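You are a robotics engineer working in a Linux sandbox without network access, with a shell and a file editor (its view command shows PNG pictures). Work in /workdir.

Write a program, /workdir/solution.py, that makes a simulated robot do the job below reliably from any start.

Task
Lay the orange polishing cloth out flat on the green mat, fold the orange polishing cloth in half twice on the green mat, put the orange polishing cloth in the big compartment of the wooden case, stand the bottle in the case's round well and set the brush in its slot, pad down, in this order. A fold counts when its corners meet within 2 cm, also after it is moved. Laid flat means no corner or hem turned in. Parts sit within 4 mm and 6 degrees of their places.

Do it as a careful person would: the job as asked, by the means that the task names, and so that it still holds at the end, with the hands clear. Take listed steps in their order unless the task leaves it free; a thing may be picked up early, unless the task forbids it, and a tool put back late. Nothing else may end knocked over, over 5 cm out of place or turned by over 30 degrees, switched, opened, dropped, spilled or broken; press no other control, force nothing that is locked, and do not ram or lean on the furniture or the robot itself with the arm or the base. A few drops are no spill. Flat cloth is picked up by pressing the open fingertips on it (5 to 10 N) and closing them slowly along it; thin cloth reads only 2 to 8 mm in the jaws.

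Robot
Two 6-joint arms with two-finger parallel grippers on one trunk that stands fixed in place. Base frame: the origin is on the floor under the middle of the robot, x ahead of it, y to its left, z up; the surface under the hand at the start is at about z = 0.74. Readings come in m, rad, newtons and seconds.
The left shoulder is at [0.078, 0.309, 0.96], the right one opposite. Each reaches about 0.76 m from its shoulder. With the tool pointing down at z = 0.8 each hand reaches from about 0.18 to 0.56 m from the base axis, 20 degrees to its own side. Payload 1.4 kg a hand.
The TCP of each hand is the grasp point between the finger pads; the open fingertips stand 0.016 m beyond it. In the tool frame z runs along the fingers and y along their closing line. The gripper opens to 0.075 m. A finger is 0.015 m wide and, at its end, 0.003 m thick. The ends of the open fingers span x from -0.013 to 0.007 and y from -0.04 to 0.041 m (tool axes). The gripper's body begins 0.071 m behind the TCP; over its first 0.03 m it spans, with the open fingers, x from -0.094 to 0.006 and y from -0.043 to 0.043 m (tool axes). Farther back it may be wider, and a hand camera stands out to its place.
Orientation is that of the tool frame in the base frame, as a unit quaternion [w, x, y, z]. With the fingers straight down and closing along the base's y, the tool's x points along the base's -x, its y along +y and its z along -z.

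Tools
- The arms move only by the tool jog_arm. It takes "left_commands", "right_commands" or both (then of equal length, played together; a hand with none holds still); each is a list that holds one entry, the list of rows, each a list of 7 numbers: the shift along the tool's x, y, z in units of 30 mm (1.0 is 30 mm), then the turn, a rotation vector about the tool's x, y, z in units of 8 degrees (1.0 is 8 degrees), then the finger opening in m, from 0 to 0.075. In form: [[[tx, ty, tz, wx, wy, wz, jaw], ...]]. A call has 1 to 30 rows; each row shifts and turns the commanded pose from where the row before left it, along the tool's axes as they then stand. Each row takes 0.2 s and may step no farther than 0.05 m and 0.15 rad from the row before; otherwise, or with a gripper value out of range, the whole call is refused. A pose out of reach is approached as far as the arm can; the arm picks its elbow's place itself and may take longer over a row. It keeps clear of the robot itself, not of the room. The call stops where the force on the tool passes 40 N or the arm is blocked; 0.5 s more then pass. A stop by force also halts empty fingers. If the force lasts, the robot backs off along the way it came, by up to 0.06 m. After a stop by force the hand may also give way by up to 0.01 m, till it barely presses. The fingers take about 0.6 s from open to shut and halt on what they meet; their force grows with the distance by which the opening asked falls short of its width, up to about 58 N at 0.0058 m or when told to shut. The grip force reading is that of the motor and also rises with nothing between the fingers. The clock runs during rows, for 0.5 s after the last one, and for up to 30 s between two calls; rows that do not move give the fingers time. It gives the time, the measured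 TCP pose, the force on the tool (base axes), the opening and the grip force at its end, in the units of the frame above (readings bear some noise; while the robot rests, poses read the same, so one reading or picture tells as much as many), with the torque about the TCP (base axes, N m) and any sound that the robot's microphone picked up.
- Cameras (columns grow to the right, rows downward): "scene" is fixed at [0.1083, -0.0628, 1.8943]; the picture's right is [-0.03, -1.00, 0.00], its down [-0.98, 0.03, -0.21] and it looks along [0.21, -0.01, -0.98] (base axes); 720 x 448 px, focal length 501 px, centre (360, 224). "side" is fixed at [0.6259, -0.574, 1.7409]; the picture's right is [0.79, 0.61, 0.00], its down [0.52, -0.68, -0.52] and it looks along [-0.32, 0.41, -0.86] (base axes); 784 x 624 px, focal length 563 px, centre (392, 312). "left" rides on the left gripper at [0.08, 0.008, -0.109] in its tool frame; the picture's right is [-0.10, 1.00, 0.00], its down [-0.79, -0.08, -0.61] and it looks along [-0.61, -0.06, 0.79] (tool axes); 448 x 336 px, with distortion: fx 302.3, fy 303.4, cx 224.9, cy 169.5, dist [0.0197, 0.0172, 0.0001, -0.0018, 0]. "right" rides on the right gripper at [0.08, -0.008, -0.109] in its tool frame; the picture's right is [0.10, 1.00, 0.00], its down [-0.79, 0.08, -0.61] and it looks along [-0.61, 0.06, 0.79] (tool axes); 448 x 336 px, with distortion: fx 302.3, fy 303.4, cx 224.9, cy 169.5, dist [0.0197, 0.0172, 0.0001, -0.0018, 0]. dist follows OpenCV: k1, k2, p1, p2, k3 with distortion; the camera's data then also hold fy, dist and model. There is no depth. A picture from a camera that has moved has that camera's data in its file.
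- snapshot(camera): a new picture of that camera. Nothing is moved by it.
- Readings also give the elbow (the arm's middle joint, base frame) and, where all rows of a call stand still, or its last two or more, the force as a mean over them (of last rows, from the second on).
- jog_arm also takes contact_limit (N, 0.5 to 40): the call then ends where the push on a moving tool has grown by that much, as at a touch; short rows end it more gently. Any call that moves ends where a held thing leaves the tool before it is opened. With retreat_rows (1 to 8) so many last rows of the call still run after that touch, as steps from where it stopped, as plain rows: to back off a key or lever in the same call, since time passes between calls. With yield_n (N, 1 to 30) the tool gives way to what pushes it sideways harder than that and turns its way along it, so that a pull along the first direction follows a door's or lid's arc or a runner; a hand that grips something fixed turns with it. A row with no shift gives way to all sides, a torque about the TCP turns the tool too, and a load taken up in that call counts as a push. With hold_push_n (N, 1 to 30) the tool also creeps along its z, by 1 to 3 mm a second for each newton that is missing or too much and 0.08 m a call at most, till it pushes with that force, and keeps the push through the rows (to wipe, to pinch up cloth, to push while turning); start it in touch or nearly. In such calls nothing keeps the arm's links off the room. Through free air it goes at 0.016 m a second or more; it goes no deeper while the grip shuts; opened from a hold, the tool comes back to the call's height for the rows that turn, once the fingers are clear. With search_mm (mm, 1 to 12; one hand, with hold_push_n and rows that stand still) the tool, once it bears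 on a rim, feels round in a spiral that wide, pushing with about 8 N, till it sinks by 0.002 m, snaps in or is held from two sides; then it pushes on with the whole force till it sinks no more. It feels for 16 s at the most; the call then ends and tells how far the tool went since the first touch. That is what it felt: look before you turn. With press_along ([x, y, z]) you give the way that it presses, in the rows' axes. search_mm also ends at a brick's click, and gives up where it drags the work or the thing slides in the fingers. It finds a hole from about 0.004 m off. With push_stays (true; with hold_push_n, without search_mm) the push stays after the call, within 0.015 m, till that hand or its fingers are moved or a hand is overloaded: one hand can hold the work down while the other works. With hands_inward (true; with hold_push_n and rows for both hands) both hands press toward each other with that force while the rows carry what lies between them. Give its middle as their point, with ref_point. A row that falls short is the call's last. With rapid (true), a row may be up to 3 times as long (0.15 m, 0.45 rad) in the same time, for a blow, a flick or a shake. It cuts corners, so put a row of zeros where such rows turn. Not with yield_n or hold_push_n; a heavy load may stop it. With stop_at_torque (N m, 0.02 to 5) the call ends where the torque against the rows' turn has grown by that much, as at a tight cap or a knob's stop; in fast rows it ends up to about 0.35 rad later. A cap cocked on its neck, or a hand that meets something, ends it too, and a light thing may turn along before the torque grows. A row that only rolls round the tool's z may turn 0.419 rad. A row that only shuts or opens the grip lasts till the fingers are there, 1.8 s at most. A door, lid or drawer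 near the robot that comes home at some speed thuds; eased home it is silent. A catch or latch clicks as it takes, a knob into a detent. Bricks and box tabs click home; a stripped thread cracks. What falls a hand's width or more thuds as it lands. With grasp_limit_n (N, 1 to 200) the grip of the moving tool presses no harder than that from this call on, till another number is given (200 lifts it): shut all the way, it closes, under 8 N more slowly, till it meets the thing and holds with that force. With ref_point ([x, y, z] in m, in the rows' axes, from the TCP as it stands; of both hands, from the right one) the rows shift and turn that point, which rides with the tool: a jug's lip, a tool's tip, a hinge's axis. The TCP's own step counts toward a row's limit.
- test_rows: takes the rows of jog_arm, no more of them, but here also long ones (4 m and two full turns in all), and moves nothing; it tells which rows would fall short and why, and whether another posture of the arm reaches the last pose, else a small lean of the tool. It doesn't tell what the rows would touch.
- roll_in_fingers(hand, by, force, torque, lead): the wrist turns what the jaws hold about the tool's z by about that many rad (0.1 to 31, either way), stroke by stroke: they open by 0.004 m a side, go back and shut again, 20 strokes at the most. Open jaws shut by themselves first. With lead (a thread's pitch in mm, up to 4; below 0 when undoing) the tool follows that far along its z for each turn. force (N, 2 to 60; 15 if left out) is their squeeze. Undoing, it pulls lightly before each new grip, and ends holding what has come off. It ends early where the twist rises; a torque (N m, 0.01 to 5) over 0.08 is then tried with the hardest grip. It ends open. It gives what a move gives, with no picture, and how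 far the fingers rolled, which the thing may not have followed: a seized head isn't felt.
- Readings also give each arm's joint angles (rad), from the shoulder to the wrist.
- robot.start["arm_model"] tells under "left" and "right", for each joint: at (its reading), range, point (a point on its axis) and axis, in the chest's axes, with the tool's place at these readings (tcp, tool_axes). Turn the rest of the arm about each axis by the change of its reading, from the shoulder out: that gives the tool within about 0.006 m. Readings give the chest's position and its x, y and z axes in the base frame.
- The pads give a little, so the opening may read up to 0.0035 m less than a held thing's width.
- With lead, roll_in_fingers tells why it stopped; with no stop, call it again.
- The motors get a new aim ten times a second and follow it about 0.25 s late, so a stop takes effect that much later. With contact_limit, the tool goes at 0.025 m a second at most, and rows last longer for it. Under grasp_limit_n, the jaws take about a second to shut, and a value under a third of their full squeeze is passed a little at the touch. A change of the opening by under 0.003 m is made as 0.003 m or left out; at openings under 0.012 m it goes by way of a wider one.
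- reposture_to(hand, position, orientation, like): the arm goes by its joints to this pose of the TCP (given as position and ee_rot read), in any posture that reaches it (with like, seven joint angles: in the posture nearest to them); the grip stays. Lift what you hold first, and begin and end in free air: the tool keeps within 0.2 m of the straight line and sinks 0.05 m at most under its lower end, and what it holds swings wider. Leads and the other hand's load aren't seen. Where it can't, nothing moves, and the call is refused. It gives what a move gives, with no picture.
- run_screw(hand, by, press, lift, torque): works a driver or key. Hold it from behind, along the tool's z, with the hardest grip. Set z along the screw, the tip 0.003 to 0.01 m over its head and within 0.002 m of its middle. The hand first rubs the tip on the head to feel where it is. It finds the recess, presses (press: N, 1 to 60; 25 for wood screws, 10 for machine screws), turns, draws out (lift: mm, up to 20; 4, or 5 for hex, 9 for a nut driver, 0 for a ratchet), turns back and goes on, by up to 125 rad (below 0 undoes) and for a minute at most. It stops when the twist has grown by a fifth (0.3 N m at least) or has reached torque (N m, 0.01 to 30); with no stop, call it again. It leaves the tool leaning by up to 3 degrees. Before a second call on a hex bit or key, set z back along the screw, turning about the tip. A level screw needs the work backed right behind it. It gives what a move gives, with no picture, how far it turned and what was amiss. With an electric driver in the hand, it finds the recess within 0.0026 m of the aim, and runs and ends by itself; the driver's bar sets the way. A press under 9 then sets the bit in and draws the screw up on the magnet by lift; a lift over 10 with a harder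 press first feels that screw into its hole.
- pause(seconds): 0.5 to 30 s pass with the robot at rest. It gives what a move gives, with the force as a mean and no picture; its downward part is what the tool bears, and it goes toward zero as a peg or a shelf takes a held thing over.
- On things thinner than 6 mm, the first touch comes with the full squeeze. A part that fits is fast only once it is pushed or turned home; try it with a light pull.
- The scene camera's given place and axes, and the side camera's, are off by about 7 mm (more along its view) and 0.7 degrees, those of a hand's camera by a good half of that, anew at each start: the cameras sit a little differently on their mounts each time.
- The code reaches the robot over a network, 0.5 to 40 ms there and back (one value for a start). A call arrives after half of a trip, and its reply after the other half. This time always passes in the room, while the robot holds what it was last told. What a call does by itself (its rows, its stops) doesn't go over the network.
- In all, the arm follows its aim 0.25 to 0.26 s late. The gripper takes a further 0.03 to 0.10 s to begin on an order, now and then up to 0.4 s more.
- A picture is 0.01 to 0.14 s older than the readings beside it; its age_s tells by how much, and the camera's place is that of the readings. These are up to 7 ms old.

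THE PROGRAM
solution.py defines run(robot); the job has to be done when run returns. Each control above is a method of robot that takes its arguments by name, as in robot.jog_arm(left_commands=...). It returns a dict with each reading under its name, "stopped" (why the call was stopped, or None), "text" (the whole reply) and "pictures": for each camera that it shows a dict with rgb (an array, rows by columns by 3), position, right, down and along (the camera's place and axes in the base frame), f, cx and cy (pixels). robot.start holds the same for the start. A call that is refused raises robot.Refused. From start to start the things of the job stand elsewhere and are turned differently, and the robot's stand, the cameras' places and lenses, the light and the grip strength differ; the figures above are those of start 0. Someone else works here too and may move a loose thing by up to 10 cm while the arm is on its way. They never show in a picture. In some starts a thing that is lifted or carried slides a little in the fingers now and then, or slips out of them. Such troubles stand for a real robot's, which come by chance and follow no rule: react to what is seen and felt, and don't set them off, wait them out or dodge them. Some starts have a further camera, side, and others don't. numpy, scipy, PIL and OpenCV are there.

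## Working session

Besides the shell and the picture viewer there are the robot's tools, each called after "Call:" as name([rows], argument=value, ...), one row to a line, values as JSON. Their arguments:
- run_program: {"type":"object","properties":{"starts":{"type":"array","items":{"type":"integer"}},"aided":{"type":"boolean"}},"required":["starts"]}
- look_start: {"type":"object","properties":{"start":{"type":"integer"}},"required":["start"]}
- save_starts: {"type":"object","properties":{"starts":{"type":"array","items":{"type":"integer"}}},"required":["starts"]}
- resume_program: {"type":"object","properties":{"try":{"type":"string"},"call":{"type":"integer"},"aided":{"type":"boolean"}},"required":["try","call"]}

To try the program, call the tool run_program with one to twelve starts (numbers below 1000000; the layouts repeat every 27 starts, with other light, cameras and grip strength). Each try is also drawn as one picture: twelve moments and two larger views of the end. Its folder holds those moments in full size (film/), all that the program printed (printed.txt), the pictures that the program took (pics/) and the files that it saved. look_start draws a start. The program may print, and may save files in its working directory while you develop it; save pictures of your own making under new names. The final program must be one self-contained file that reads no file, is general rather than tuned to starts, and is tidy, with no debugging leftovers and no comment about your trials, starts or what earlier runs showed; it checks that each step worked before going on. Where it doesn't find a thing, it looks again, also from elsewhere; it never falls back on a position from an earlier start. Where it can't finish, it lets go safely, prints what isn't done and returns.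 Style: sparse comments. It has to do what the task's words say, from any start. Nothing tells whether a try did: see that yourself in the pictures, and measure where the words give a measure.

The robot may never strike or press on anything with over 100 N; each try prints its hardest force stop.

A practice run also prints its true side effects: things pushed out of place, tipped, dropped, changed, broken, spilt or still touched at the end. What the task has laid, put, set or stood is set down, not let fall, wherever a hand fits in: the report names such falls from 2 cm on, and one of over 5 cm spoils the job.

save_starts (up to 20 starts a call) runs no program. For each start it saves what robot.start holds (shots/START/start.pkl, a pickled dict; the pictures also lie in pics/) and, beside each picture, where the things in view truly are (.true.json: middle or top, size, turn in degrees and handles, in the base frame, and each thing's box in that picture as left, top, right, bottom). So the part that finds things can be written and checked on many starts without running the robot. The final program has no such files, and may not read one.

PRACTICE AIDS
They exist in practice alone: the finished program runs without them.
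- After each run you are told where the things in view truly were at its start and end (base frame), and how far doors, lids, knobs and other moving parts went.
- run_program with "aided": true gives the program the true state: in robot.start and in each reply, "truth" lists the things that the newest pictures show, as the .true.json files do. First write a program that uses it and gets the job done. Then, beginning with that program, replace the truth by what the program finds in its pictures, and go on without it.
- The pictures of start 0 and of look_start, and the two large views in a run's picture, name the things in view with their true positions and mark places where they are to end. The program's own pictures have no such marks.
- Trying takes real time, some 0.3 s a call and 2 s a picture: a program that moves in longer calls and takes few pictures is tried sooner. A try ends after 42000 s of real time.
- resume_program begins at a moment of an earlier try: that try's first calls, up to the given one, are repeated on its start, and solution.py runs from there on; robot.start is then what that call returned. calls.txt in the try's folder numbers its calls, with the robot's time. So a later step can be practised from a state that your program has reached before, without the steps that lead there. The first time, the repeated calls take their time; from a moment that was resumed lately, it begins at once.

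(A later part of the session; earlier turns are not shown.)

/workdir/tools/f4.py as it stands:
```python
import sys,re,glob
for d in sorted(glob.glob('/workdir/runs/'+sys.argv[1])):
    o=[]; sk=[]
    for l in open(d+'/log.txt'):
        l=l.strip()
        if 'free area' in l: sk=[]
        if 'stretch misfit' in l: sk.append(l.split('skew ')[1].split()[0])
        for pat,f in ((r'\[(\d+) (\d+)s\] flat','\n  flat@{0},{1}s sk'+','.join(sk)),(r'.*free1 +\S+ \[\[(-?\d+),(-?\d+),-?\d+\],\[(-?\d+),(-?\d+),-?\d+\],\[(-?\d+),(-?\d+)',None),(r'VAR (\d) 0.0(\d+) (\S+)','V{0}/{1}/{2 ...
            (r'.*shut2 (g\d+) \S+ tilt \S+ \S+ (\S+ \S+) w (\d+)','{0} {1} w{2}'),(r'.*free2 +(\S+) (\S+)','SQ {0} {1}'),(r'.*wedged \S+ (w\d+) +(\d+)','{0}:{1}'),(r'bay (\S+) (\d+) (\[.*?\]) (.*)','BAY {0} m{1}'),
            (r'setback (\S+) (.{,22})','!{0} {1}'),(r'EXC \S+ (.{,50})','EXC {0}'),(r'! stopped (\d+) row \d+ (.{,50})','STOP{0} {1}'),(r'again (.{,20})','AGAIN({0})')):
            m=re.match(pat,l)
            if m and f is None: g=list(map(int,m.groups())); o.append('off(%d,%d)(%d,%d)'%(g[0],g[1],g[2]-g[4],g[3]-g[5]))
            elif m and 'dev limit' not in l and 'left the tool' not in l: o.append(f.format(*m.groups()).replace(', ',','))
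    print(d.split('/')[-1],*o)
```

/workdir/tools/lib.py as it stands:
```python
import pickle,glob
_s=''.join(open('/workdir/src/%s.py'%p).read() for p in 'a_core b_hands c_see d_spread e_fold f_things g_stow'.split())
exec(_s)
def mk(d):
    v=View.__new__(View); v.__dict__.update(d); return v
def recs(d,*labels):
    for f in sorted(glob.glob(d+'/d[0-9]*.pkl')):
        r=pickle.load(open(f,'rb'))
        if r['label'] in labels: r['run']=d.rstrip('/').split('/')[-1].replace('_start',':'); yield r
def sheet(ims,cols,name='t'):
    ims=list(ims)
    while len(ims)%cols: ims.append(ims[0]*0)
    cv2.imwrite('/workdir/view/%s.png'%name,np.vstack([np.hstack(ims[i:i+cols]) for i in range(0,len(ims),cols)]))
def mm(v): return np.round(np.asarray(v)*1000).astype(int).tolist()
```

```bash
cd /workdir && ls src tools && wc -l src/*.py && cat src/e_fold.py
```

```text
src:
a_core.py
b_hands.py
c_see.py
d_spread.py
dev.py
e_fold.py
exp1.py
exp10.py
exp11.py
exp12.py
exp13.py
exp14.py
exp15.py
exp16.py
exp17.py
exp18.py
exp19.py
exp2.py
exp20.py
exp21.py
exp22.py
exp23.py
exp24.py
exp25.py
exp26.py
exp27.py
exp28.py
exp29.py
exp3.py
exp30.py
exp31.py
exp32.py
exp33.py
exp34.py
exp35.py
exp36.py
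exp37.py
exp38.py
exp4.py
exp40.py
exp41.py
exp42.py
exp43.py
exp44.py
exp45.py
exp46.py
exp47.py
exp48.py
exp49.py
exp5.py
exp50.py
exp51.py
exp52.py
exp53.py
exp54.py
exp55.py
exp56.py
exp57.py
exp58.py
exp59.py
exp6.py
exp60.py
exp61.py
exp62.py
exp63.py
exp64.py
exp65.py
exp66.py
exp7.py
exp70.py
exp71.py
exp72.py
exp73.py
exp74.py
exp75.py
exp76.py
exp77.py
exp78.py
exp79.py
exp8.py
exp80.py
exp81.py
exp82.py
exp83.py
exp84.py
exp85.py
exp86.py
exp87.py
exp88.py
exp89.py
exp9.py
exp90.py
exp91.py
exp_cal.py
f_things.py
full.py
g_stow.py
h_run.py
k.py
kin0.py
old_fold.py
x_book.py
x_flip.py
x_single.py
x_trial.py
x_util.py

tools:
ALL
both.sh
build.py
cal10.py
cal11.py
cal12.py
cal13.py
cal14.py
cal15.py
cal16.py
cal17.py
cal9.py
calfit.py
calfit2.py
calfit3.py
calfit4.py
caseortho.py
cl.py
coarse.py
col.py
colfit.py
crop.py
down.txt
drawshape.py
dry.py
dry0.py
dry2.py
dry3.py
dry4.py
dry8.py
dry9.py
ed.py
edges.py
f1.py
f2.py
f3.py
f4.py
fittest.py
flat.txt
fp.py
jaws.py
k1.py
k2.py
kp.py
last.sh
lg.sh
lib.py
lying.py
mid.py
near.py
off.py
ortho.py
ov.py
over.py
overview.py
poses.py
raw.py
ridge.txt
rounds.py
seq.py
shapefit.py
side.py
square.txt
story.py
strip.txt
sum.sh
t1.py
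t10.py
t11.py
t12.py
t13.py
t14.py
t2.py
t20.py
t21.py
t22.py
t3.py
t4.py
t5.py
t6.py
t7.py
t8.py
t9.py
tile.py
tips.py
tips2.py
v.sh
zoom.py
zz.py
   652 src/a_core.py
   216 src/b_hands.py
   151 src/c_see.py
   355 src/d_spread.py
   111 src/dev.py
   290 src/e_fold.py
    47 src/exp1.py
    36 src/exp10.py
    16 src/exp11.py
    21 src/exp12.py
    22 src/exp13.py
     4 src/exp14.py
    15 src/exp15.py
    21 src/exp16.py
    29 src/exp17.py
    18 src/exp18.py
     5 src/exp19.py
    19 src/exp2.py
    19 src/exp20.py
    30 src/exp21.py
    27 src/exp22.py
    21 src/exp23.py
    21 src/exp24.py
    40 src/exp25.py
    46 src/exp26.py
    66 src/exp27.py
    49 src/exp28.py
    28 src/exp29.py
    60 src/exp3.py
    33 src/exp30.py
    57 src/exp31.py
    51 src/exp32.py
    11 src/exp33.py
    23 src/exp34.py
    34 src/exp35.py
    27 src/exp36.py
    47 src/exp37.py
    72 src/exp38.py
    37 src/exp4.py
    16 src/exp40.py
    18 src/exp41.py
    30 src/exp42.py
    31 src/exp43.py
    10 src/exp44.py
    36 src/exp45.py
    21 src/exp46.py
    21 src/exp47.py
    20 src/exp48.py
     8 src/exp49.py
    25 src/exp5.py
    38 src/exp50.py
    19 src/exp51.py
    32 src/exp52.py
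    12 src/exp53.py
    36 src/exp54.py
    10 src/exp55.py
    64 src/exp56.py
    13 src/exp57.py
    39 src/exp58.py
    25 src/exp59.py
    36 src/exp6.py
     9 src/exp60.py
    19 src/exp61.py
    29 src/exp62.py
    18 src/exp63.py
     5 src/exp64.py
    17 src/exp65.py
    22 src/exp66.py
    28 src/exp7.py
    58 src/exp70.py
    42 src/exp71.py
    10 src/exp72.py
    58 src/exp73.py
     6 src/exp74.py
    10 src/exp75.py
    34 src/exp76.py
    35 src/exp77.py
    22 src/exp78.py
    24 src/exp79.py
     5 src/exp8.py
    41 src/exp80.py
    34 src/exp81.py
    20 src/exp82.py
    12 src/exp83.py
    21 src/exp84.py
     9 src/exp85.py
     8 src/exp86.py
    13 src/exp87.py
    21 src/exp88.py
    36 src/exp89.py
    50 src/exp9.py
    20 src/exp90.py
    29 src/exp91.py
    49 src/exp_cal.py
   191 src/f_things.py
     4 src/full.py
   237 src/g_stow.py
    33 src/h_run.py
    43 src/k.py
    45 src/kin0.py
   167 src/old_fold.py
    61 src/x_book.py
    50 src/x_flip.py
    58 src/x_single.py
    33 src/x_trial.py
    54 src/x_util.py
  5177 total


# ---------------------------------------------------------------- folding and packing the cloth

FOUR_LAYERS = 0.0016
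BRINK = (-0.04, 0.07), (-0.015, 0.04), (0.03, 0.028)
Grip = namedtuple("Grip", "outs tilts gap push ease lean")
SINGLE = Grip((0.1, 0.1), (0.45, 0.45), GAP, 6, 0.019, 0)
DOUBLE = Grip((0.05, 0.046), (0.47, 0.65), OPEN, 10, 0.019, 0.9)
TAUT, PY = 0.006, 0  # DEV
G2, P2, T2, E2, ANY = 0.075, 10, 0.45, 0.019, False  # DEV
GP, LE2, LE3, TRAIL3 = 0.036, 0.7, 0.5, 0.08  # DEV


def unmoved(view, shape):
    """Whether a hand's camera still finds the cloth where the survey did."""
    cloth, bare = (view.sample(mask, shape.grid.points(height)) > 0.5
                   for mask, height in zip(cloth_pixels(view), (0.01, 0.002)))
    depth = shape.depth()
    steep = np.linalg.norm(shape.grid.xy - view.pos[:2], axis=-1) < 1.6 * (view.pos[2] - TABLE)
    wrong = steep & bare & (depth > 0.012) | largest(steep & cloth) & (depth < -0.015) & (depth > -0.035)
    if wrong.sum() * shape.grid.step ** 2 > 1e-4: print('   unmoved', int(wrong.sum() * shape.grid.step ** 2 * 1e6)); _moved.append((view.__dict__, shape.mask, shape.grid.origin)); pickle.dump(_moved, open('moved.pkl', 'wb'))  # DEV
    return wrong.sum() * shape.grid.step ** 2 < 0.001


def halved(rig, places):
    """Raises the ridge a little and tells whether the cloth then reaches equally far on both sides of each hand."""
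    rig.move({arm: tipped(xy, 0.03, R) for arm, (xy, R) in places.items()}, speed=0.08, rest=1)
    spans = []
    for arm in places:
        view, grip, yaw = rig.look(arm), tip(arm)[:2], facing(arm.pose[1])
        for side in (1, -1):
            points = np.array([[at(grip + t * way(yaw) + s * way(yaw + side * np.pi / 2), 0.002)
                                for s in np.arange(0.06, 0.135, 0.001)] for t in np.arange(0, 0.025, 0.003)])
            spans.append(0.06 + 0.001 * np.median(view.sample(cloth_pixels(view)[0], points).sum(1)))
        keep(rig, 'tent', [view]); c = (own(rig)[:, :2] - grip) @ rot([0, 0, yaw])[:2, :2]; c = c[c[:, 0] < 0.1]; c = c[np.argsort(-c[:, 1])]; print('  [%d] tent' % rig.robot.n, arm.side[0], mm(spans[-2:]), 'true', mm(c[:, 1]), mm(c[:, 0]), 'w', mm(arm.width * 10))  # DEV
    return np.ptp(spans) < 0.012


def take_middle(rig, shape, grip):
    """Both hands pinch the cloth's middle line, each on its own side."""
    corners = shape.box()[0]
    hems = {side: (corners[1, side] + corners[-1, side]) / 2 for side in (1, -1)}
    centre, across = (hems[1] + hems[-1]) / 2, unit(hems[1] - hems[-1])
    if grip is DOUBLE:
        across = way(shape.misfit(STRIP[::-1])[1] + np.pi / 2)
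        centre = np.mean([rim(shape, centre, way(heading(across) + side * np.pi / 2)) for side in (1, -1)], 0)
    centre = (rim(shape, centre, across) + rim(shape, centre, -across)) / 2
    places = {arm: (centre + arm.sign * out * across, tool(heading(-arm.sign * across), tilt))
              for arm, out, tilt in zip(rig.arms, grip.outs, grip.tilts)}
    if min(arm.margin(tipped(xy, 0, R)) for arm, (xy, R) in places.items()) < 0.04:
        near = {arm: corners[-1, arm.sign] + 0.014 * np.array([1, -arm.sign]) for arm in rig.arms}
        stroke(rig, {arm: (xy, xy + [-0.022, 0.004]) for arm, xy in near.items()})
        raise Setback("the cloth was out of reach")
    above = {arm: tipped(centre + arm.sign * max(0.116, grip.outs[0] + 0.03) * across, 0.06, R) for arm, (xy, R) in places.items()}
    must(rig.swing(above, jaw=grip.gap))
    must(all(unmoved(rig.look(arm), shape) for arm in places), "the cloth has been moved")
    c0 = own(rig)[rig.order]  # DEV
    good = pinch(rig, places, grip.gap, grip.push, ease=grip.ease) and (halved(rig, places) or ANY and grip is DOUBLE)
    if grip is DOUBLE: print('  [%d] shut2 g%d e%d tilt 0' % (rig.robot.n, grip.gap * 1000, grip.ease * 1000), *[str(mm(x)).replace(' ', '') for x in ((c0[:, :2] - centre) @ way(heading(across) + np.pi / 2), (own(rig)[rig.order] - c0)[:, :2] @ way(heading(across) + np.pi / 2), (own(rig)[rig.order] - c0)[:, :2] @ across)], 'w', mm(rig.left.width * 10) * 100 + mm(rig.right.width * 10))  # DEV
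    if grip is DOUBLE and ANY: d = np.abs((own(rig)[rig.order] - c0)[:, :2] @ way(heading(across) + np.pi / 2)); good = good and d[1] + d[2] - d[0] - d[3] < 0.02; rig.wider = 0.012 * (not good)  # DEV
    if not good:
        iron(rig, places, min(grip.gap + 0.004, OPEN), 0.4 * grip.push)
        raise Setback("the pinch missed the middle")
    say(rig, 'pinched')  # DEV


def fold(rig, shape, grip, crease):
    """Both hands lift the cloth by its middle line and draw it over the table's edge, one half on the other.
    They lean the way they go, for a sharp bend at the fingertips would stagger the layers."""
    mat = rig.mat
    take_middle(rig, shape, grip)
    gap, (x, y) = between(rig) + TAUT, mat.local((tip(rig.left) + tip(rig.right)) / 2)

    def abreast(x, y, height, most):
        for lean in np.linspace(most, 0, 10):
            poses = {arm: tipped(mat.point(x, y + arm.sign * gap / 2), height,
                                 tool(mat.yaw - arm.sign * np.pi / 2, tilt, -arm.sign * lean))
                     for arm, tilt in zip(rig.arms, grip.tilts)}
            if all(arm.margin(pose) > 0.1 and clear(rig, pose) for arm, pose in poses.items()):
                break
        leans.append('%.1f' % lean)  # DEV
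        return poses

    def go(path, y=lane(rig), lean=grip.lean, **options):
        stops = [abreast(x, y, height, lean) for x, height in path]
        must(rig.move({arm: [stop[arm] for stop in stops] for arm in rig.arms}, **options) or not rig.left.holding)

    leans, tag = [], '12'[grip is DOUBLE]  # DEV
    go([(x - 0.01, 0.06), (x - 0.06, 0.14)], y, 0, speed=0.1)
    go([(rig.edge - 0.045, 0.14)], lean=0, rest=2)
    rel(rig, 'hang' + tag, mat.yaw)  # DEV
    brink = [(rig.edge + s, height) for s, height in BRINK]
    if grip.lean:
        go([*brink, *[(x, 0.03) for x in np.linspace(brink[-1][0], crease, 6)[1:]]], speed=0.12, rest=1)
        rel(rig, 'down' + tag, mat.yaw)  # DEV
        unclasp(rig, rig.arms, 0.022)
        go([(crease + 0.02, 0.03), (crease + 0.04, 0.035), (crease + 0.045, 0.06)], speed=0.08)
    else:
        go([*brink, (crease - 0.015, 0.02), (crease, 0.008)], speed=0.12, rest=1)
        rig.left.holding = rig.right.holding = 0.0
        go([(crease + 0.012, 0.008)], speed=0.06, jaw=0.02, rest=2)
        go([(crease + 0.022 + grip.gap / 2, 0.01), (crease + 0.032 + grip.gap / 2, 0.05)], speed=0.06, jaw=OPEN)
    rel(rig, 'free' + tag, mat.yaw); print('   leans', *leans[3:])  # DEV
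    gap = 0.23
    go([(crease, 0.08)], lean=0)


def fold_once(rig, shape):
    if rig.robot.truth: ordered(rig)  # DEV
    fold(rig, shape, SINGLE, np.clip(rig.mat.local([0.48, 0])[0], -0.005, 0.05) - 0.015)


def turn(rig, shape, size, place, turns=np.pi / 2):
    """The right hand's open fingertips bear on the folded cloth and turn it a quarter round, its crease to the left."""
    def pose(share, height):
        *xy, yaw = first + share * (last - first)
        return tipped(xy, height, tool(yaw, 0.45))

    arm, first = rig.right, np.hstack(shape.misfit(size)[:2])
    last = np.r_[rig.mat.point(*place), rig.mat.yaw + turns]
    must(rig.swing({arm: pose(0, 0.07)}, jaw=OPEN) and unmoved(rig.look(arm), shape), "the cloth has been moved")
    must(rig.move({arm: [pose(0, height) for height in (0.03, 0.006)]}, speed=0.12))
    rig.send({arm: [(arm.pressing(pose(share, 0), 4), OPEN) for share in np.r_[0, 0, np.linspace(0, 1.07, 19), 1.07, 1]]})
    rig.move({arm: [pose(1, height) for height in (0.01, 0.04)]}, speed=0.12)
    rel(rig, 'turned', rig.mat.yaw)  # DEV


def turn_strip(rig, shape):
    turn(rig, shape, STRIP, (np.interp(norm(rig.mat.centre - rig.left.base), (0.58, 0.62), (-0.015, -0.03)), lane(rig)))


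def turn_square(rig, shape):
    turn(rig, shape, SQUARE, (-0.045, lane(rig)))


def fold_twice(rig, shape):
    fold(rig, shape, DOUBLE, -0.03)


def rim(shape, centre, outward):
    """The middle of the outline's side that faces this way."""
    d = shape.ring - centre
    far = (d @ outward)[(np.abs(cross(d, outward)) < 0.03) & (d @ outward > 0.03)]
    must(len(far), "the cloth has been moved")
    return centre + np.median(far) * outward


def wedge(rig, shape, centre, yaw, stack):
    """One finger of the left hand bears on the folded cloth while the other wedges under its crease, which runs along
    `yaw` to the left of the centre. Unlike a pinch, this takes all layers."""
    arm, gap, outward = rig.left, GP, way(yaw + np.pi / 2)
    inner = centre + 0.035 * outward

    def closing(width, tilt, rise=0.0):
        lean = np.arcsin(min(stack / (width + 0.003), 0.55))
        R, toe = tool(yaw, tilt, -lean), np.array([min(0.005, 0.04 * tilt - 0.003), -width / 2, TIP])
        return (at(inner, min(stack, np.sin(lean) * (width + 0.003)) + rise) - R @ toe, R), toe

    def bearing(width, push):
        pose, toe = closing(width, tilt)
        return arm.pressing(pose, push, toe)

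    tilt = max(np.arange(0, 0.65, 0.05), key=lambda t: min(0.12, *(arm.margin(closing(w, t)[0]) for w in (gap, 0.006))))
    must(arm.margin(closing(gap, tilt)[0]) > 0.03, "the cloth is out of reach")
    must(hover(rig, {arm: (inner, tool(yaw, tilt))}, gap))
    view = rig.look(arm)
    must(unmoved(view, shape), "the cloth has been moved")
    inner = rim(Shape([view], Grid(inner, 0.06, 0.0005), height=stack), centre, outward) - (gap - 0.008) * outward
    must(rig.move({arm: [closing(gap, tilt, rise)[0] for rise in (0.04, 0.006)]}, speed=0.1))
    rig.send({arm: [(bearing(gap, push), gap) for push in (0, 2.5, 5, 5)]
              + [(bearing(width, 5), width) for width in np.arange(gap - 0.004, 0.011, -0.004)]
              + [(bearing(0.006, 5), 0)] * 2})
    rel(rig, 'wedged %.2f w%d' % (tilt, arm.width * 1e4), yaw + np.pi / 2, arm)  # DEV
    if not (clasps(arm) and arm.width > FOUR_LAYERS):
        arm.holding = 0.0
        rig.send({arm: [(bearing(width, 2.5), width) for width in np.linspace(0.006, gap, 5)]})
        rig.move({arm: closing(gap, tilt, 0.03)[0]}, speed=0.1)
        raise Setback("the left hand did not get under all layers")
    return inner, tilt


def lead(rig, arm, origin, yaw, tilt, path, speed=0.1, rest=0):
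    """Takes a hand, a crease along `yaw` in its jaws, through (shift to the left, height, lean)."""
    poses = [nearest(rig, arm, origin + s * way(yaw + np.pi / 2), height, tool(yaw, tilt, lean))
             for s, height, lean in path]
    must(rig.move({arm: poses}, speed=speed, rest=rest))


def tow(rig, arm, tilt, path, speed=0.1):
    """Draws the cloth by the crease in the jaws through (x, y, height, lean); the hand turns as the cloth trails."""
    last, course, poses = np.r_[tip(arm), path[0][3]], facing(arm.aim[1]) + arm.sign * np.pi / 2, []
    for stop in path:
        for *xy, height, lean in np.linspace(last, stop, int(norm(stop[:3] - last[:3]) / 0.018) + 2)[1:]:
            course = heading(xy - last[:2] + TRAIL3 * way(course))
            poses.append(nearest(rig, arm, xy, height, tool(course - arm.sign * np.pi / 2, tilt, -arm.sign * lean)))
            last = np.r_[xy, height, lean]
    must(rig.move({arm: poses}, speed=speed))


def pack(rig, shape):
    """The left hand tows the cloth over the case's rim into the bay; hanging free, its layers would fan out."""
    arm, case = rig.left, rig.case
    centre, yaw, _ = shape.misfit(SQUARE)
    yaw = PY + wrap(yaw - PY, np.pi / 2)  # DEV
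    crease, tilt = wedge(rig, shape, centre, yaw, 0.006)

    def stops(*path):
        return [np.r_[case.point(BAY + [0, s]), height, lean] for s, height, lean in path]

    tow(rig, arm, tilt, [np.r_[crease + 0.02 * way(yaw + np.pi / 2), 0.03, 0.6], *stops((-0.185, 0.048, 0.6))])
    rel(rig, 'tow', yaw + np.pi / 2, arm)  # DEV
    yaw = heading(case.R[:, 1]) - np.pi / 2
    tow(rig, arm, tilt, stops((-0.05, 0.048, 0.6)))
    rel(rig, 'tow', yaw + np.pi / 2, arm)  # DEV
    tow(rig, arm, tilt, stops((0.0, 0.034, LE3), (0.054, 0.024, LE3)))
    rel(rig, 'bay', yaw + np.pi / 2, arm)  # DEV
    unclasp(rig, [arm], 0.018)
    lead(rig, arm, case.point(BAY), yaw, tilt, [(0.062, 0.033, -LE3), (0.072, 0.055, -LE3), (0.06, 0.1, -0.2)], speed=0.08)


def on_case(rig):
    """The cloth in or on the case, whose wood is of its hue but darker."""
    rig.left.jaw = OPEN
    view = inspect(rig, rig.left, at(rig.case.point(BAY), FLOOR), 0.24)
    keep(rig, 'bay', [view])  # DEV
    return Shape([view], Grid(rig.case.point((0, 0)), 0.24, 0.001), height=FLOOR + 0.004, dimmest=-0.55)


def is_packed(rig):
    shape = on_case(rig)
    if shape.area > 0.001: print('   bay', spreadof(rig), mm(shape.misfit(SQUARE)[2]), mm(np.ptp(shape.ring, axis=0)), mm(np.abs([rig.case.local(xy) - BAY for xy in shape.ring]).max(0)))  # DEV
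    return shape.fits(SQUARE, 0.014) and max(np.abs(rig.case.local(xy) - BAY).max() for xy in shape.ring) < 0.083


def fetch(rig):
    """Takes hold of the cloth if it lies in the case or on top of it."""
    arm = rig.left
    for _ in range(3):
        rig.park()
        on_table = survey(rig).area
        shape = on_case(rig)
        in_bay = np.abs((shape.grid.xy - rig.case.point(BAY)) @ rig.case.R[:2, :2]).max(-1) < 0.045
        if shape.area > 0.001 and shape.depth()[in_bay].max() > 0.02:
            spot = shape.deepest(in_bay), FLOOR
        elif shape.area > 0.001 and on_table < 0.003 and shape.depth().max() > 0.015:
            spot = shape.deepest(), RIM
        else:
            return False
        if take_top(rig, [arm], *spot):
            return True
        release(rig, [arm])
    return False


def advance(rig, step, shape, size):
    """Tries the step, and again if the cloth is left as it was; returns the outline that comes of it."""
    for _ in range(3):
        try:
            step(rig, shape)
            done = True
        except Setback as setback:
            print('  setback', step.__name__, setback)  # DEV
            must(not any(arm.holding for arm in rig.arms), setback)
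            done = False
        release(rig, rig.arms)
        shape = survey(rig)
        say(rig, step.__name__ + ' %s' % (mm([shape.misfit(z)[2] for z in (FLAT, STRIP, SQUARE)]) if shape.area > 0.001 else None))  # DEV
        if shape.area > 0.001: print('   spread', spreadof(rig), 'extents', mm(cv2.minAreaRect(shape.ring.astype(np.float32))[1]), 'yaw %.2f' % shape.misfit(size)[1])  # DEV
        if done or not shape.fits(size, 0.012):
            break
    return shape


def fold_and_pack(rig):
    for attempt in range(10):
        try:
            shape = advance(rig, fold_once, spread(rig, attempt > 0), FLAT)
            must(shape.fits(STRIP, 0.011), "the first fold is askew")
            shape = advance(rig, fold_twice, shape, STRIP)
            must(shape.fits(SQUARE, 0.011), "the second fold is askew")
            locate_case(rig)
            advance(rig, pack, shape, SQUARE)
            must(is_packed(rig), "the cloth does not lie folded in the case")
            return
        except Setback as setback:
            print("Spreading the cloth anew:", setback)
        if not any(arm.holding for arm in rig.arms):
            fetch(rig)
    raise Failed("the cloth would not stay folded")
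```

```bash
cd /workdir && python3 tools/f4.py '204_*' | head -120
```

```text
204_start10 
  flat@201,337s sk6,-4 !fold_once the pinch missed the m AGAIN(askew1) 
  flat@270,448s sk4,-2 !fold_once the pinch missed the m AGAIN(askew1) 
  flat@339,548s sk4,-4 !fold_once the pinch missed the m AGAIN(askew1) 
  flat@374,596s sk6,-5 !fold_once the pinch missed the m off(-8,-2)(-1,1) V2/62/0.9 g62 [-24,-48,23,24] [-7,-14,18,19] w2327 !fold_twice the pinch missed the m g74 [-31,-52,47,44] [6,6,-7,-7] w2727 !fold_twice the pinch missed the m g75 [-17,-11,40,40] [10,7,-1,-1] w2327 SQ 34/34 [[15,-10,4],[26,-22,-3],[25,-17,-2]] AGAIN(bad)
204_start12 
  flat@468,780s sk2,-3 off(-6,0)(-3,0) V1/64/0 g64 [-23,-34,25,23] [10,9,-6,-5] w27 SQ 56/56 [[20,-17,-5],[30,-47,-5],[-1,-9,-5]] AGAIN(bad)
204_start14 STOP210 (right hand): the force on the tool passed its lim 
  flat@453,736s sk4,0 off(-5,-3)(-3,3) V2/62/0 g62 [-42,-42,38,39] [-20,-16,-3,-5] w2233 SQ 8/8 [[-1,1,0],[7,3,-1],[0,3,-1]] w30:7 BAY 3/4 m4
204_start2 
  flat@129,198s sk10,-4 off(-3,8)(-22,9) V2/62/0 g62 [-16,-19,33,25] [4,4,1,4] w2306 SQ 67/67 [[24,-48,0],[42,-45,0],[3,10,0]] AGAIN(bad) 
  flat@309,484s sk4,-9,0 off(-2,-7)(5,-9) V2/5/0 g50 [-5,-11,20,6] [12,8,8,14] w1919 SQ 50/50 [[24,-30,2],[33,-35,0],[3,5,0]] AGAIN(bad)
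204_start27 
  flat@231,367s sk1,-5 off(-5,-2)(-1,3) V1/64/0 g64 [-32,-31,26,24] [17,20,18,20] w31 SQ 24/24 [[5,-2,1],[14,-9,-2],[-3,9,-2]] w31:24 BAY 15/15 m6
204_start28 
  flat@196,318s sk1,-8 off(-12,-6)(0,3) V2/62/0.9 !fold_twice there is no room for b !fold_twice there is no room for b !fold_twice there is no room for b AGAIN(bad) 
  flat@496,776s sk7,-12,-9,-6 off(-4,-2)(-6,-1) V2/62/0 g62 [-22,-37,24,25] [-2,-6,0,0] w2129 SQ 15/18 [[15,-3,-9],[12,4,-11],[4,5,-11]] w32:16 BAY 15/16 m4
204_start30 
  flat@131,200s sk4,-6 off(3,-4)(-1,1) V1/64/0 g64 [-24,-28,22,24] [19,14,26,24] w29 SQ 41/42 [[24,-34,8],[15,-14,-7],[2,-2,-6]] AGAIN(bad)
204_start34 
  flat@219,348s sk2,-10,-3,-10,-1 !fold_once the pinch missed the m AGAIN(askew1) 
  flat@261,416s sk5,-12,-6 !fold_once the pinch missed the m AGAIN(askew1) 
  flat@303,489s sk1,-11,-6 !fold_once the pinch missed the m AGAIN(askew1) 
  flat@345,562s sk5,-10,-5 !fold_once the pinch missed the m AGAIN(askew1) 
  flat@380,629s sk2,-8 !fold_once the pinch missed the m AGAIN(askew1) 
  flat@415,684s sk5,-7 !fold_once the pinch missed the m AGAIN(askew1)
204_start35 
  flat@143,216s sk6,-12,-8 !fold_once the pinch missed the m AGAIN(askew1) STOP185 (left hand): the arm was blocked (arm near the oth 
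  flat@214,322s sk2,-3 off(-4,-4)(-4,0) V1/64/0 g64 [-25,-27,29,23] [34,32,15,7] w29 SQ 33/33 [[1,-1,1],[4,-33,-2],[-6,-32,-1]] AGAIN(bad) 
  flat@499,776s sk3,-7 !fold_once the pinch missed the m AGAIN(askew1)
204_start40
204_start47 
  flat@235,369s sk5,-9,-6 !fold_once the pinch missed the m AGAIN(askew1) 
  flat@277,430s sk7,-8,-6 !fold_once the pinch missed the m AGAIN(askew1) 
  flat@312,479s sk5,-8 !fold_once the pinch missed the m AGAIN(askew1) 
  flat@347,529s sk8,-8 !fold_once the pinch missed the m AGAIN(askew1) 
  flat@389,584s sk2,-10,-8 !fold_once the pinch missed the m AGAIN(askew1) 
  flat@424,629s sk2,-5 !fold_once the pinch missed the m AGAIN(askew1) 
  flat@466,690s sk8,-9,-4 !fold_once the pinch missed the m AGAIN(askew1) 
  flat@501,739s sk5,-7 !fold_once the pinch missed the m AGAIN(askew1)
204_start48
```

```bash
cd /workdir && for s in 10 34 47 35; do echo == $s; grep -E 'tent|setback' runs/204_start$s/log.txt | head -14; done; cat src/b_hands.py
```

```text
== 10
  [211] tent l [93, 106] true [87, -101] [-34, -31] w 19
  [212] tent r [106, 108] true [105, -102] [-25, -17] w 15
  setback fold_once the pinch missed the middle
   spread 331/331 extents [240, 265] yaw 0.13
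  [280] tent l [91, 108] true [87, -103] [-39, -31] w 19
  [281] tent r [105, 108] true [103, -103] [-22, -11] w 15
  setback fold_once the pinch missed the middle
   spread 327/327 extents [242, 272] yaw 0.20
  [349] tent l [93, 107] true [89, -104] [-39, -31] w 19
  [350] tent r [106, 107] true [104, -101] [-23, -12] w 15
  setback fold_once the pinch missed the middle
   spread 348/348 extents [247, 261] yaw 0.05
  [384] tent l [90, 106] true [85, -102] [-39, -36] w 19
  [385] tent r [106, 109] true [104, -103] [-20, -17] w 15
== 34
  [229] tent l [106, 106] true [107, -105] [-19, -22] w 19
  [230] tent r [101, 92] true [83, -85] [-22, -36] w 19
  setback fold_once the pinch missed the middle
   spread 344/344 extents [258, 254] yaw -0.01
  [271] tent l [106, 107] true [106, -107] [-19, -20] w 16
  [272] tent r [100, 91] true [85, -86] [-25, -34] w 19
  setback fold_once the pinch missed the middle
   spread 343/343 extents [259, 254] yaw -0.01
  [313] tent l [106, 106] true [107, -106] [-22, -21] w 16
  [314] tent r [103, 91] true [93, -85] [-29, -34] w 19
  setback fold_once the pinch missed the middle
   spread 343/343 extents [253, 257] yaw -0.01
  [355] tent l [107, 105] true [108, -106] [-15, -22] w 19
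  [356] tent r [104, 92] true [93, -85] [-28, -41] w 19
== 47
  [245] tent l [106, 108] true [107, -103] [-20, -21] w 18
  [246] tent r [109, 87] true [103, -85] [-30, -33] w 18
  setback fold_once the pinch missed the middle
   spread 346/346 extents [258, 250] yaw -0.07
  [287] tent l [106, 105] true [107, -104] [-20, -27] w 18
  [288] tent r [111, 87] true [105, -82] [-27, -38] w 18
  setback fold_once the pinch missed the middle
   spread 345/345 extents [258, 253] yaw -0.05
  [322] tent l [106, 108] true [107, -104] [-18, -21] w 18
  [323] tent r [109, 84] true [104, -79] [-33, -39] w 21
  setback fold_once the pinch missed the middle
   spread 349/349 extents [258, 252] yaw -0.03
  [357] tent l [105, 107] true [107, -103] [-13, -25] w 18
  [358] tent r [107, 82] true [101, -76] [-29, -44] w 18
== 35
  [153] tent l [106, 86] true [102, -82] [-24, -41] w 17
  [154] tent r [102, 104] true [106, -103] [-11, -30] w 17
  setback fold_once the pinch missed the middle
   spread 353/353 extents [266, 249] yaw -0.06
  [224] tent l [106, 105] true [103, -103] [-26, -23] w 17
  [225] tent r [105, 105] true [106, -104] [-28, -28] w 17
   spread 257/257 extents [126, 261] yaw 0.00
  [247] tent r [96, 97] true [104, 98, -99, -105] [-21, -27, -46, -50] w 29
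   spread 33/33 extents [124, 151] yaw 0.70
  [509] tent l [108, 90] true [90, -84] [-14, -34] w 23
  [510] tent r [106, 102] true [106, -102] [-21, -25] w 20
  setback fold_once the pinch missed the middle
   spread 349/349 extents [258, 255] yaw -0.05


# ---------------------------------------------------------------- fingertips on the table

POINT = np.array([0.005, 0, TIP])
HULL = np.array([[0.115, 0.03, -0.085], [0.115, -0.03, -0.085], [-0.094, 0.043, -0.071],
                 [-0.094, -0.043, -0.071], [0.006, 0.043, -0.071], [0.006, -0.043, -0.071]])
BALLS = np.array([[-0.01, 0, -0.035, 0.028], [-0.045, 0, -0.1, 0.055], [-0.045, 0, -0.165, 0.067],
                  [-0.05, 0, -0.23, 0.065], [0.085, 0, -0.11, 0.035]])
ROLL = 1.8
GAP = 0.046
LIGHT = 0.3


def tipped(xy, height, R):
    """The pose that puts the fingertips at this place."""
    return at(xy, height) - R @ POINT, R


def tip(arm):
    p, R = arm.pose
    return p + R @ POINT - at([0, 0])


def facing(R):
    """The yaw of an orientation, whatever its lean."""
    axis = np.cross(R[:, 2], -UP)
    upright = rot(unit(axis) * np.arctan2(norm(axis), -R[2, 2])) @ R
    return heading(-upright[:, 0])


def clearance(rig, pose):
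    """How far the gripper's body and camera keep off the table, the things on it and the trunk."""
    p, R = pose
    hull = p + HULL @ R.T - at([0, 0])
    gaps = hull[:, 2]
    for centre, half, top in rig.obstacles:
        gaps = np.minimum(gaps, np.maximum((np.abs(hull[:, :2] - centre) - half).max(1) - 0.012, hull[:, 2] - top))
    wrist, lens = p + R @ WRIST, p + R @ BALLS[4, :3]
    return np.array([gaps.min() - 0.008, max(wrist[0] - 0.22, wrist[2] - 1.03),
                     max(lens[0] - 0.2, lens[2] - 0.93, abs(lens[1]) - 0.38)])


def clear(rig, pose):
    return clearance(rig, pose).min() > 0


def apart(poses):
    """The gap between the two hands."""
    sets = []
    for arm, (p, R) in poses.items():
        pivots = arm.chain(arm.joints((p, R))[0])[1]
        sets.append((np.vstack([p + BALLS[:, :3] @ R.T, pivots[3], (pivots[2] + pivots[3]) / 2]),
                     np.r_[BALLS[:, 3], 0.053, 0.045]))
    (a, ra), (b, rb) = sets
    return (np.linalg.norm(a[:, None] - b, axis=2) - ra[:, None] - rb).min()


def rollable(arm, xy, yaw):
    return arm.bearing(xy) + np.clip(wrap(yaw - arm.bearing(xy)), -ROLL, ROLL)


def reach(rig, arm, xy, height, yaw, least=0.0, skew=0.0):
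    """Fingertips at this place, leaning by `least` or as much more as is needed; `skew` keeps the wrist to its side."""
    out = arm.bearing(xy) - arm.sign * skew
    axis = np.array([np.sin(out), -np.cos(out), 0])
    upright, best = tool(rollable(arm, xy, yaw)), None
    for tilt in np.r_[np.arange(least, 1.45, 0.04), np.arange(least - 0.04, -0.6, -0.04)]:
        pose = tipped(xy, height, rot(tilt * axis) @ upright)
        margin = arm.margin(pose) if clear(rig, pose) else -9
        if margin > 0.12:
            return pose
        if best is None or margin > best[0]:
            best = margin, pose
    return best[1]


def nearest(rig, arm, xy, height, R, beside=None):
    """Fingertips at this place, the tool turned from R no more than joints, trunk and the other hand's pose demand."""
    ideal = tipped(xy, height, R)
    shift, turned = arm.nominal(ideal)[0] - ideal[0], arm.nominal(ideal)[1]

    def misses(change):
        pose = tipped(xy, height, rot(change) @ R)
        room = apart({arm: pose, rig.other(arm): beside}) - 0.03 if beside else 0
        slack = arm.joints((pose[0] + shift, rot(change) @ turned))[1] - 0.12
        return np.r_[change * [1, 1, 1.5], 15 * np.minimum(np.r_[slack, 6 * clearance(rig, pose), 6 * room], 0)]

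    return tipped(xy, height, rot(least_squares(misses, np.zeros(3), xtol=1e-3).x) @ R)


def carry(rig, paths, speed=0.2, least=0.3, skew=0.0, **options):
    """Takes fingertips through waypoints (x, y, height, yaw); `least` and `skew` hold for both hands, or come in pairs."""
    least, skew = (dict(zip(rig.arms, np.broadcast_to(value, 2))) for value in (least, skew))
    last = {arm: np.r_[arm.aim[0] + arm.aim[1] @ POINT - at([0, 0]), facing(arm.aim[1])] for arm in paths}
    tilt = {arm: np.arccos(min(1, -arm.aim[1][2, 2])) for arm in paths}
    goals = {arm: [] for arm in paths}
    for i in range(max(len(path) for path in paths.values())):
        ends = {arm: np.array(path[min(i, len(path) - 1)], float) for arm, path in paths.items()}
        for arm in paths:
            for w in (last[arm], ends[arm]):
                w[3] = rollable(arm, w, w[3])
        count = max(max(norm(ends[a][:3] - last[a][:3]) / (0.2 * speed), abs(ends[a][3] - last[a][3]) / 0.11)
                    for a in paths)
        count = max(1, int(np.ceil(count)))
        for arm, k in product(paths, range(count)):
            w = last[arm] + (ends[arm] - last[arm]) * (k + 1) / count
            tilt[arm] += np.clip(least[arm] - tilt[arm], -0.07, 0.07)
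            goals[arm].append(reach(rig, arm, w[:2], w[2], w[3], tilt[arm], skew[arm]))
        last = ends
    return rig.move(goals, speed=0.21, **options)


def pinch_tool(rig, arm, xy, ridge, slack=0.7, least=0.0, beside=None, flips=(0, np.pi)):
    """An orientation that sets both fingertips down, about `ridge` running between them, or None."""
    out, other = arm.bearing(xy), rig.other(arm)
    options = product(flips, np.linspace(-slack, slack, 2 * int(slack / 0.1) + 1), np.arange(least, 0.66, 0.05))
    options = sorted(options, key=lambda o: 2 * abs(o[1]) + 1.2 * o[2] + 0.3 * abs(wrap(ridge + o[0] + o[1] - out)))
    for (margin, room), (flip, turn, tilt) in product(((0.1, 0.04), (0.1, 0.015), (0.04, 0.015)), options):
        yaw = ridge + flip + turn
        if abs(wrap(yaw - out)) < ROLL + 0.15 * (len(flips) == 1):
            R = tool(yaw, tilt * np.sign(np.cos(yaw - out)))
            low = tipped(xy, 0, R)
            if (arm.margin(low) > margin and arm.margin(tipped(xy, 0.03, R)) > margin - 0.02 and clear(rig, low)
                    and apart({arm: low, other: beside or other.aim}) > room):
                return R
    return None


def hover(rig, places, gap, height=0.07):
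    """Holds each hand over its place so that its camera has the place in sight."""
    poses = {}
    for arm, (xy, R) in places.items():
        sight = R @ unit([-0.36, 0, 1])
        p = at(xy) - R @ arm.lens
        poses[arm] = p + sight * (TABLE + height - (p + R @ POINT)[2]) / sight[2], R
        if arm.margin(poses[arm]) < 0.02 or not clear(rig, poses[arm]):
            poses[arm] = reach(rig, arm, xy, height, facing(R), np.arccos(min(1, -R[2, 2])))
    return rig.swing(poses, jaw=gap)


def pinch(rig, places, gap=GAP, push=6.0, floor=0.0, ease=0.0):
    """Each arm presses its open fingertips on the cloth at its (xy, orientation) and shuts them.
    At the opening `ease` they stop pressing: the ridge then stands, and stays in their middle."""
    def bear(steps):
        rig.send({arm: [(arm.pressing(tipped(xy, floor, R), force), jaw) for force, jaw in steps]
                  for arm, (xy, R) in places.items()})

    down = {arm: [tipped(xy, floor + h, R) for h in (0.03, 0.008)] for arm, (xy, R) in places.items()}
    if not rig.move(down, speed=0.12, jaw=gap):
        return None
    bear([(force, gap) for force in np.linspace(0, push, 4)])
    if ease:
        bear([(push, jaw) for jaw in np.linspace(gap, ease, int((gap - ease) / 0.005) + 1)[1:]] + [(LIGHT, ease)] * 3)
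        bear([(LIGHT, jaw) for jaw in np.linspace(ease, 0, 5)[1:]])
    else:
        rig.grip(list(places), 0, 4 if gap < 0.061 and push < 9 else 12)
    rig.move({arm: tipped(xy, floor + 0.015, R) for arm, (xy, R) in places.items()}, speed=0.1)
    return all([clasps(arm) for arm in places])


def clasps(arm):
    """Whether there is cloth in the shut jaws; if so, each move from now on watches that it stays."""
    arm.holding = 0.0007 if arm.width > 0.0007 else 0.0
    return bool(arm.holding)


def unclasp(rig, arms, gap):
    for arm in arms:
        arm.holding = 0.0
    rig.grip(arms, gap, 2)


def back_off(rig, arms):
    """Draws each hand back along its fingers and up."""
    poses = {arm: arm.aim for arm in arms if tip(arm)[2] < 0.13}
    if poses:
        rig.swing({arm: (p - 0.04 * R[:, 2] + UP * max(0.01, 0.06 - tip(arm)[2]), R) for arm, (p, R) in poses.items()})


def let_go(rig, arms, gap=0.025):
    unclasp(rig, arms, gap)
    back_off(rig, arms)


def iron(rig, places, gap, push):
    """Undoes a pinch: the fingertips bear lightly on the cloth and spread it as they open."""
    rig.move({arm: tipped(xy, 0.006, R) for arm, (xy, R) in places.items()}, speed=0.1)
    for arm in places:
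        arm.holding = 0.0
    rig.send({arm: [(arm.pressing(tipped(xy, 0, R), push), t * gap) for t in (0, 0, 0.25, 0.5, 0.75, 1, 1)]
              for arm, (xy, R) in places.items()})
    rig.move({arm: [tipped(xy, h, R) for h in (0.01, 0.04)] for arm, (xy, R) in places.items()}, speed=0.12)


def stroke(rig, strokes):
    """Each arm sets its shut fingertips on the cloth and drags it along its (from, to)."""
    def along(arm, share, height):
        start, end = strokes[arm]
        return nearest(rig, arm, start + (end - start) * share, height, tools[arm])

    tools = {}
    for arm, (start, end) in strokes.items():
        far = max(start, end, key=lambda xy: norm(xy - arm.base))
        yaw = arm.bearing(far) - 1.5 * arm.sign * (norm(far - arm.base) > 0.57)
        tools[arm] = reach(rig, arm, far, 0.01, yaw, 0.3)[1]
    above = {arm: reach(rig, arm, strokes[arm][0], 0.06, facing(R), np.arccos(-R[2, 2])) for arm, R in tools.items()}
    stages = above, *({arm: along(arm, share, 0) for arm in tools} for share in (0, 1))
    must(min(map(apart, stages)) > 0.015, "there is no room for both hands")
    must(rig.swing(above, jaw=0))
    must(rig.move({arm: [along(arm, 0, height) for height in (0.03, 0.006)] for arm in tools}, speed=0.12))
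    count = 1 + int(max(norm(end - start) for start, end in strokes.values()) / 0.01)
    shares = np.r_[0, 0, np.arange(1, count + 1) / count, 1]
    must(rig.send({arm: [(arm.pressing(along(arm, t, 0), 3.0), 0) for t in shares] for arm in tools}))
    rig.move({arm: [along(arm, 1, height) for height in (0.01, 0.03)] for arm in tools}, speed=0.12)
    rig.park()
```

```bash
cd /workdir && cat tools/fp.py; ls runs/204_start47 | head; ls runs/204_start47/pics | sed -n 1,5p; ls runs/204_start47/pics | grep -E '^(23[0-9]|24[0-9])'
```

```text
import sys; sys.path.insert(0,'/workdir/tools')
from lib import *
import os
# fp.py labels cols W run:lo:hi ... : hand pictures and plan views with the true corners
labs,cols,W=sys.argv[1].split(','),int(sys.argv[2]),int(sys.argv[3]); Hh=W*3//4; ims=[]
C=[(255,0,0),(255,255,255),(0,0,0),(255,0,255)]
for a in sys.argv[4:]:
    d,*rg=a.split(':'); lo,hi=map(int,rg) if rg else (0,9999)
    for dd in sorted(glob.glob('/workdir/runs/%s'%d)):
      for r in recs(dd,*labs):
        if not lo<=r['n']<=hi: continue
        vs=[mk(v) for v in r['views']]
        if vs[0].rgb.shape[0]==336:
            im=cv2.resize(vs[0].rgb,(W,Hh),interpolation=cv2.INTER_AREA if W<448 else cv2.INTER_CUBIC); P=vs[0].project(r['own'])*W/448
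        else:
            c=np.array(r['truth']['orange polishing cloth']['centre']); v=min(vs,key=lambda v:norm(c-v.pos)/v.K[0,0])
            k=W/(float(os.environ.get('S',0.3))*v.K[0,0]/norm(c-v.pos)); u=v.project(c[None])[0]
            M=np.array([[k,0,W/2-k*u[0]],[0,k,Hh/2-k*u[1]]]); im=cv2.warpAffine(v.rgb,M,(W,Hh),flags=cv2.INTER_CUBIC); P=v.project(r['own'])@M[:,:2].T+M[:,2]
        im=im[...,::-1].copy()
        for p,c in zip(P,C): cv2.circle(im,tuple(int(x) for x in np.clip(p,-999,999)),2,c,-1)
        cv2.putText(im,'%s %d'%(r['run'],r['n']),(3,12),0,0.4,(255,255,255),1); ims.append(im)
      while len(ims)%int(os.environ.get('G',cols)): ims.append(ims[0]*0)
sheet(ims,cols)
calls.txt
d001.pkl
d002.pkl
d003.pkl
d004.pkl
d005.pkl
d006.pkl
d007.pkl
d008.pkl
d009.pkl
000_left.json
000_left.png
000_right.json
000_right.png
000_scene.json
232_scene.json
232_scene.png
233_side.json
233_side.png
234_left.json
234_left.png
235_right.json
235_right.png
241_scene.json
241_scene.png
242_side.json
242_side.png
```

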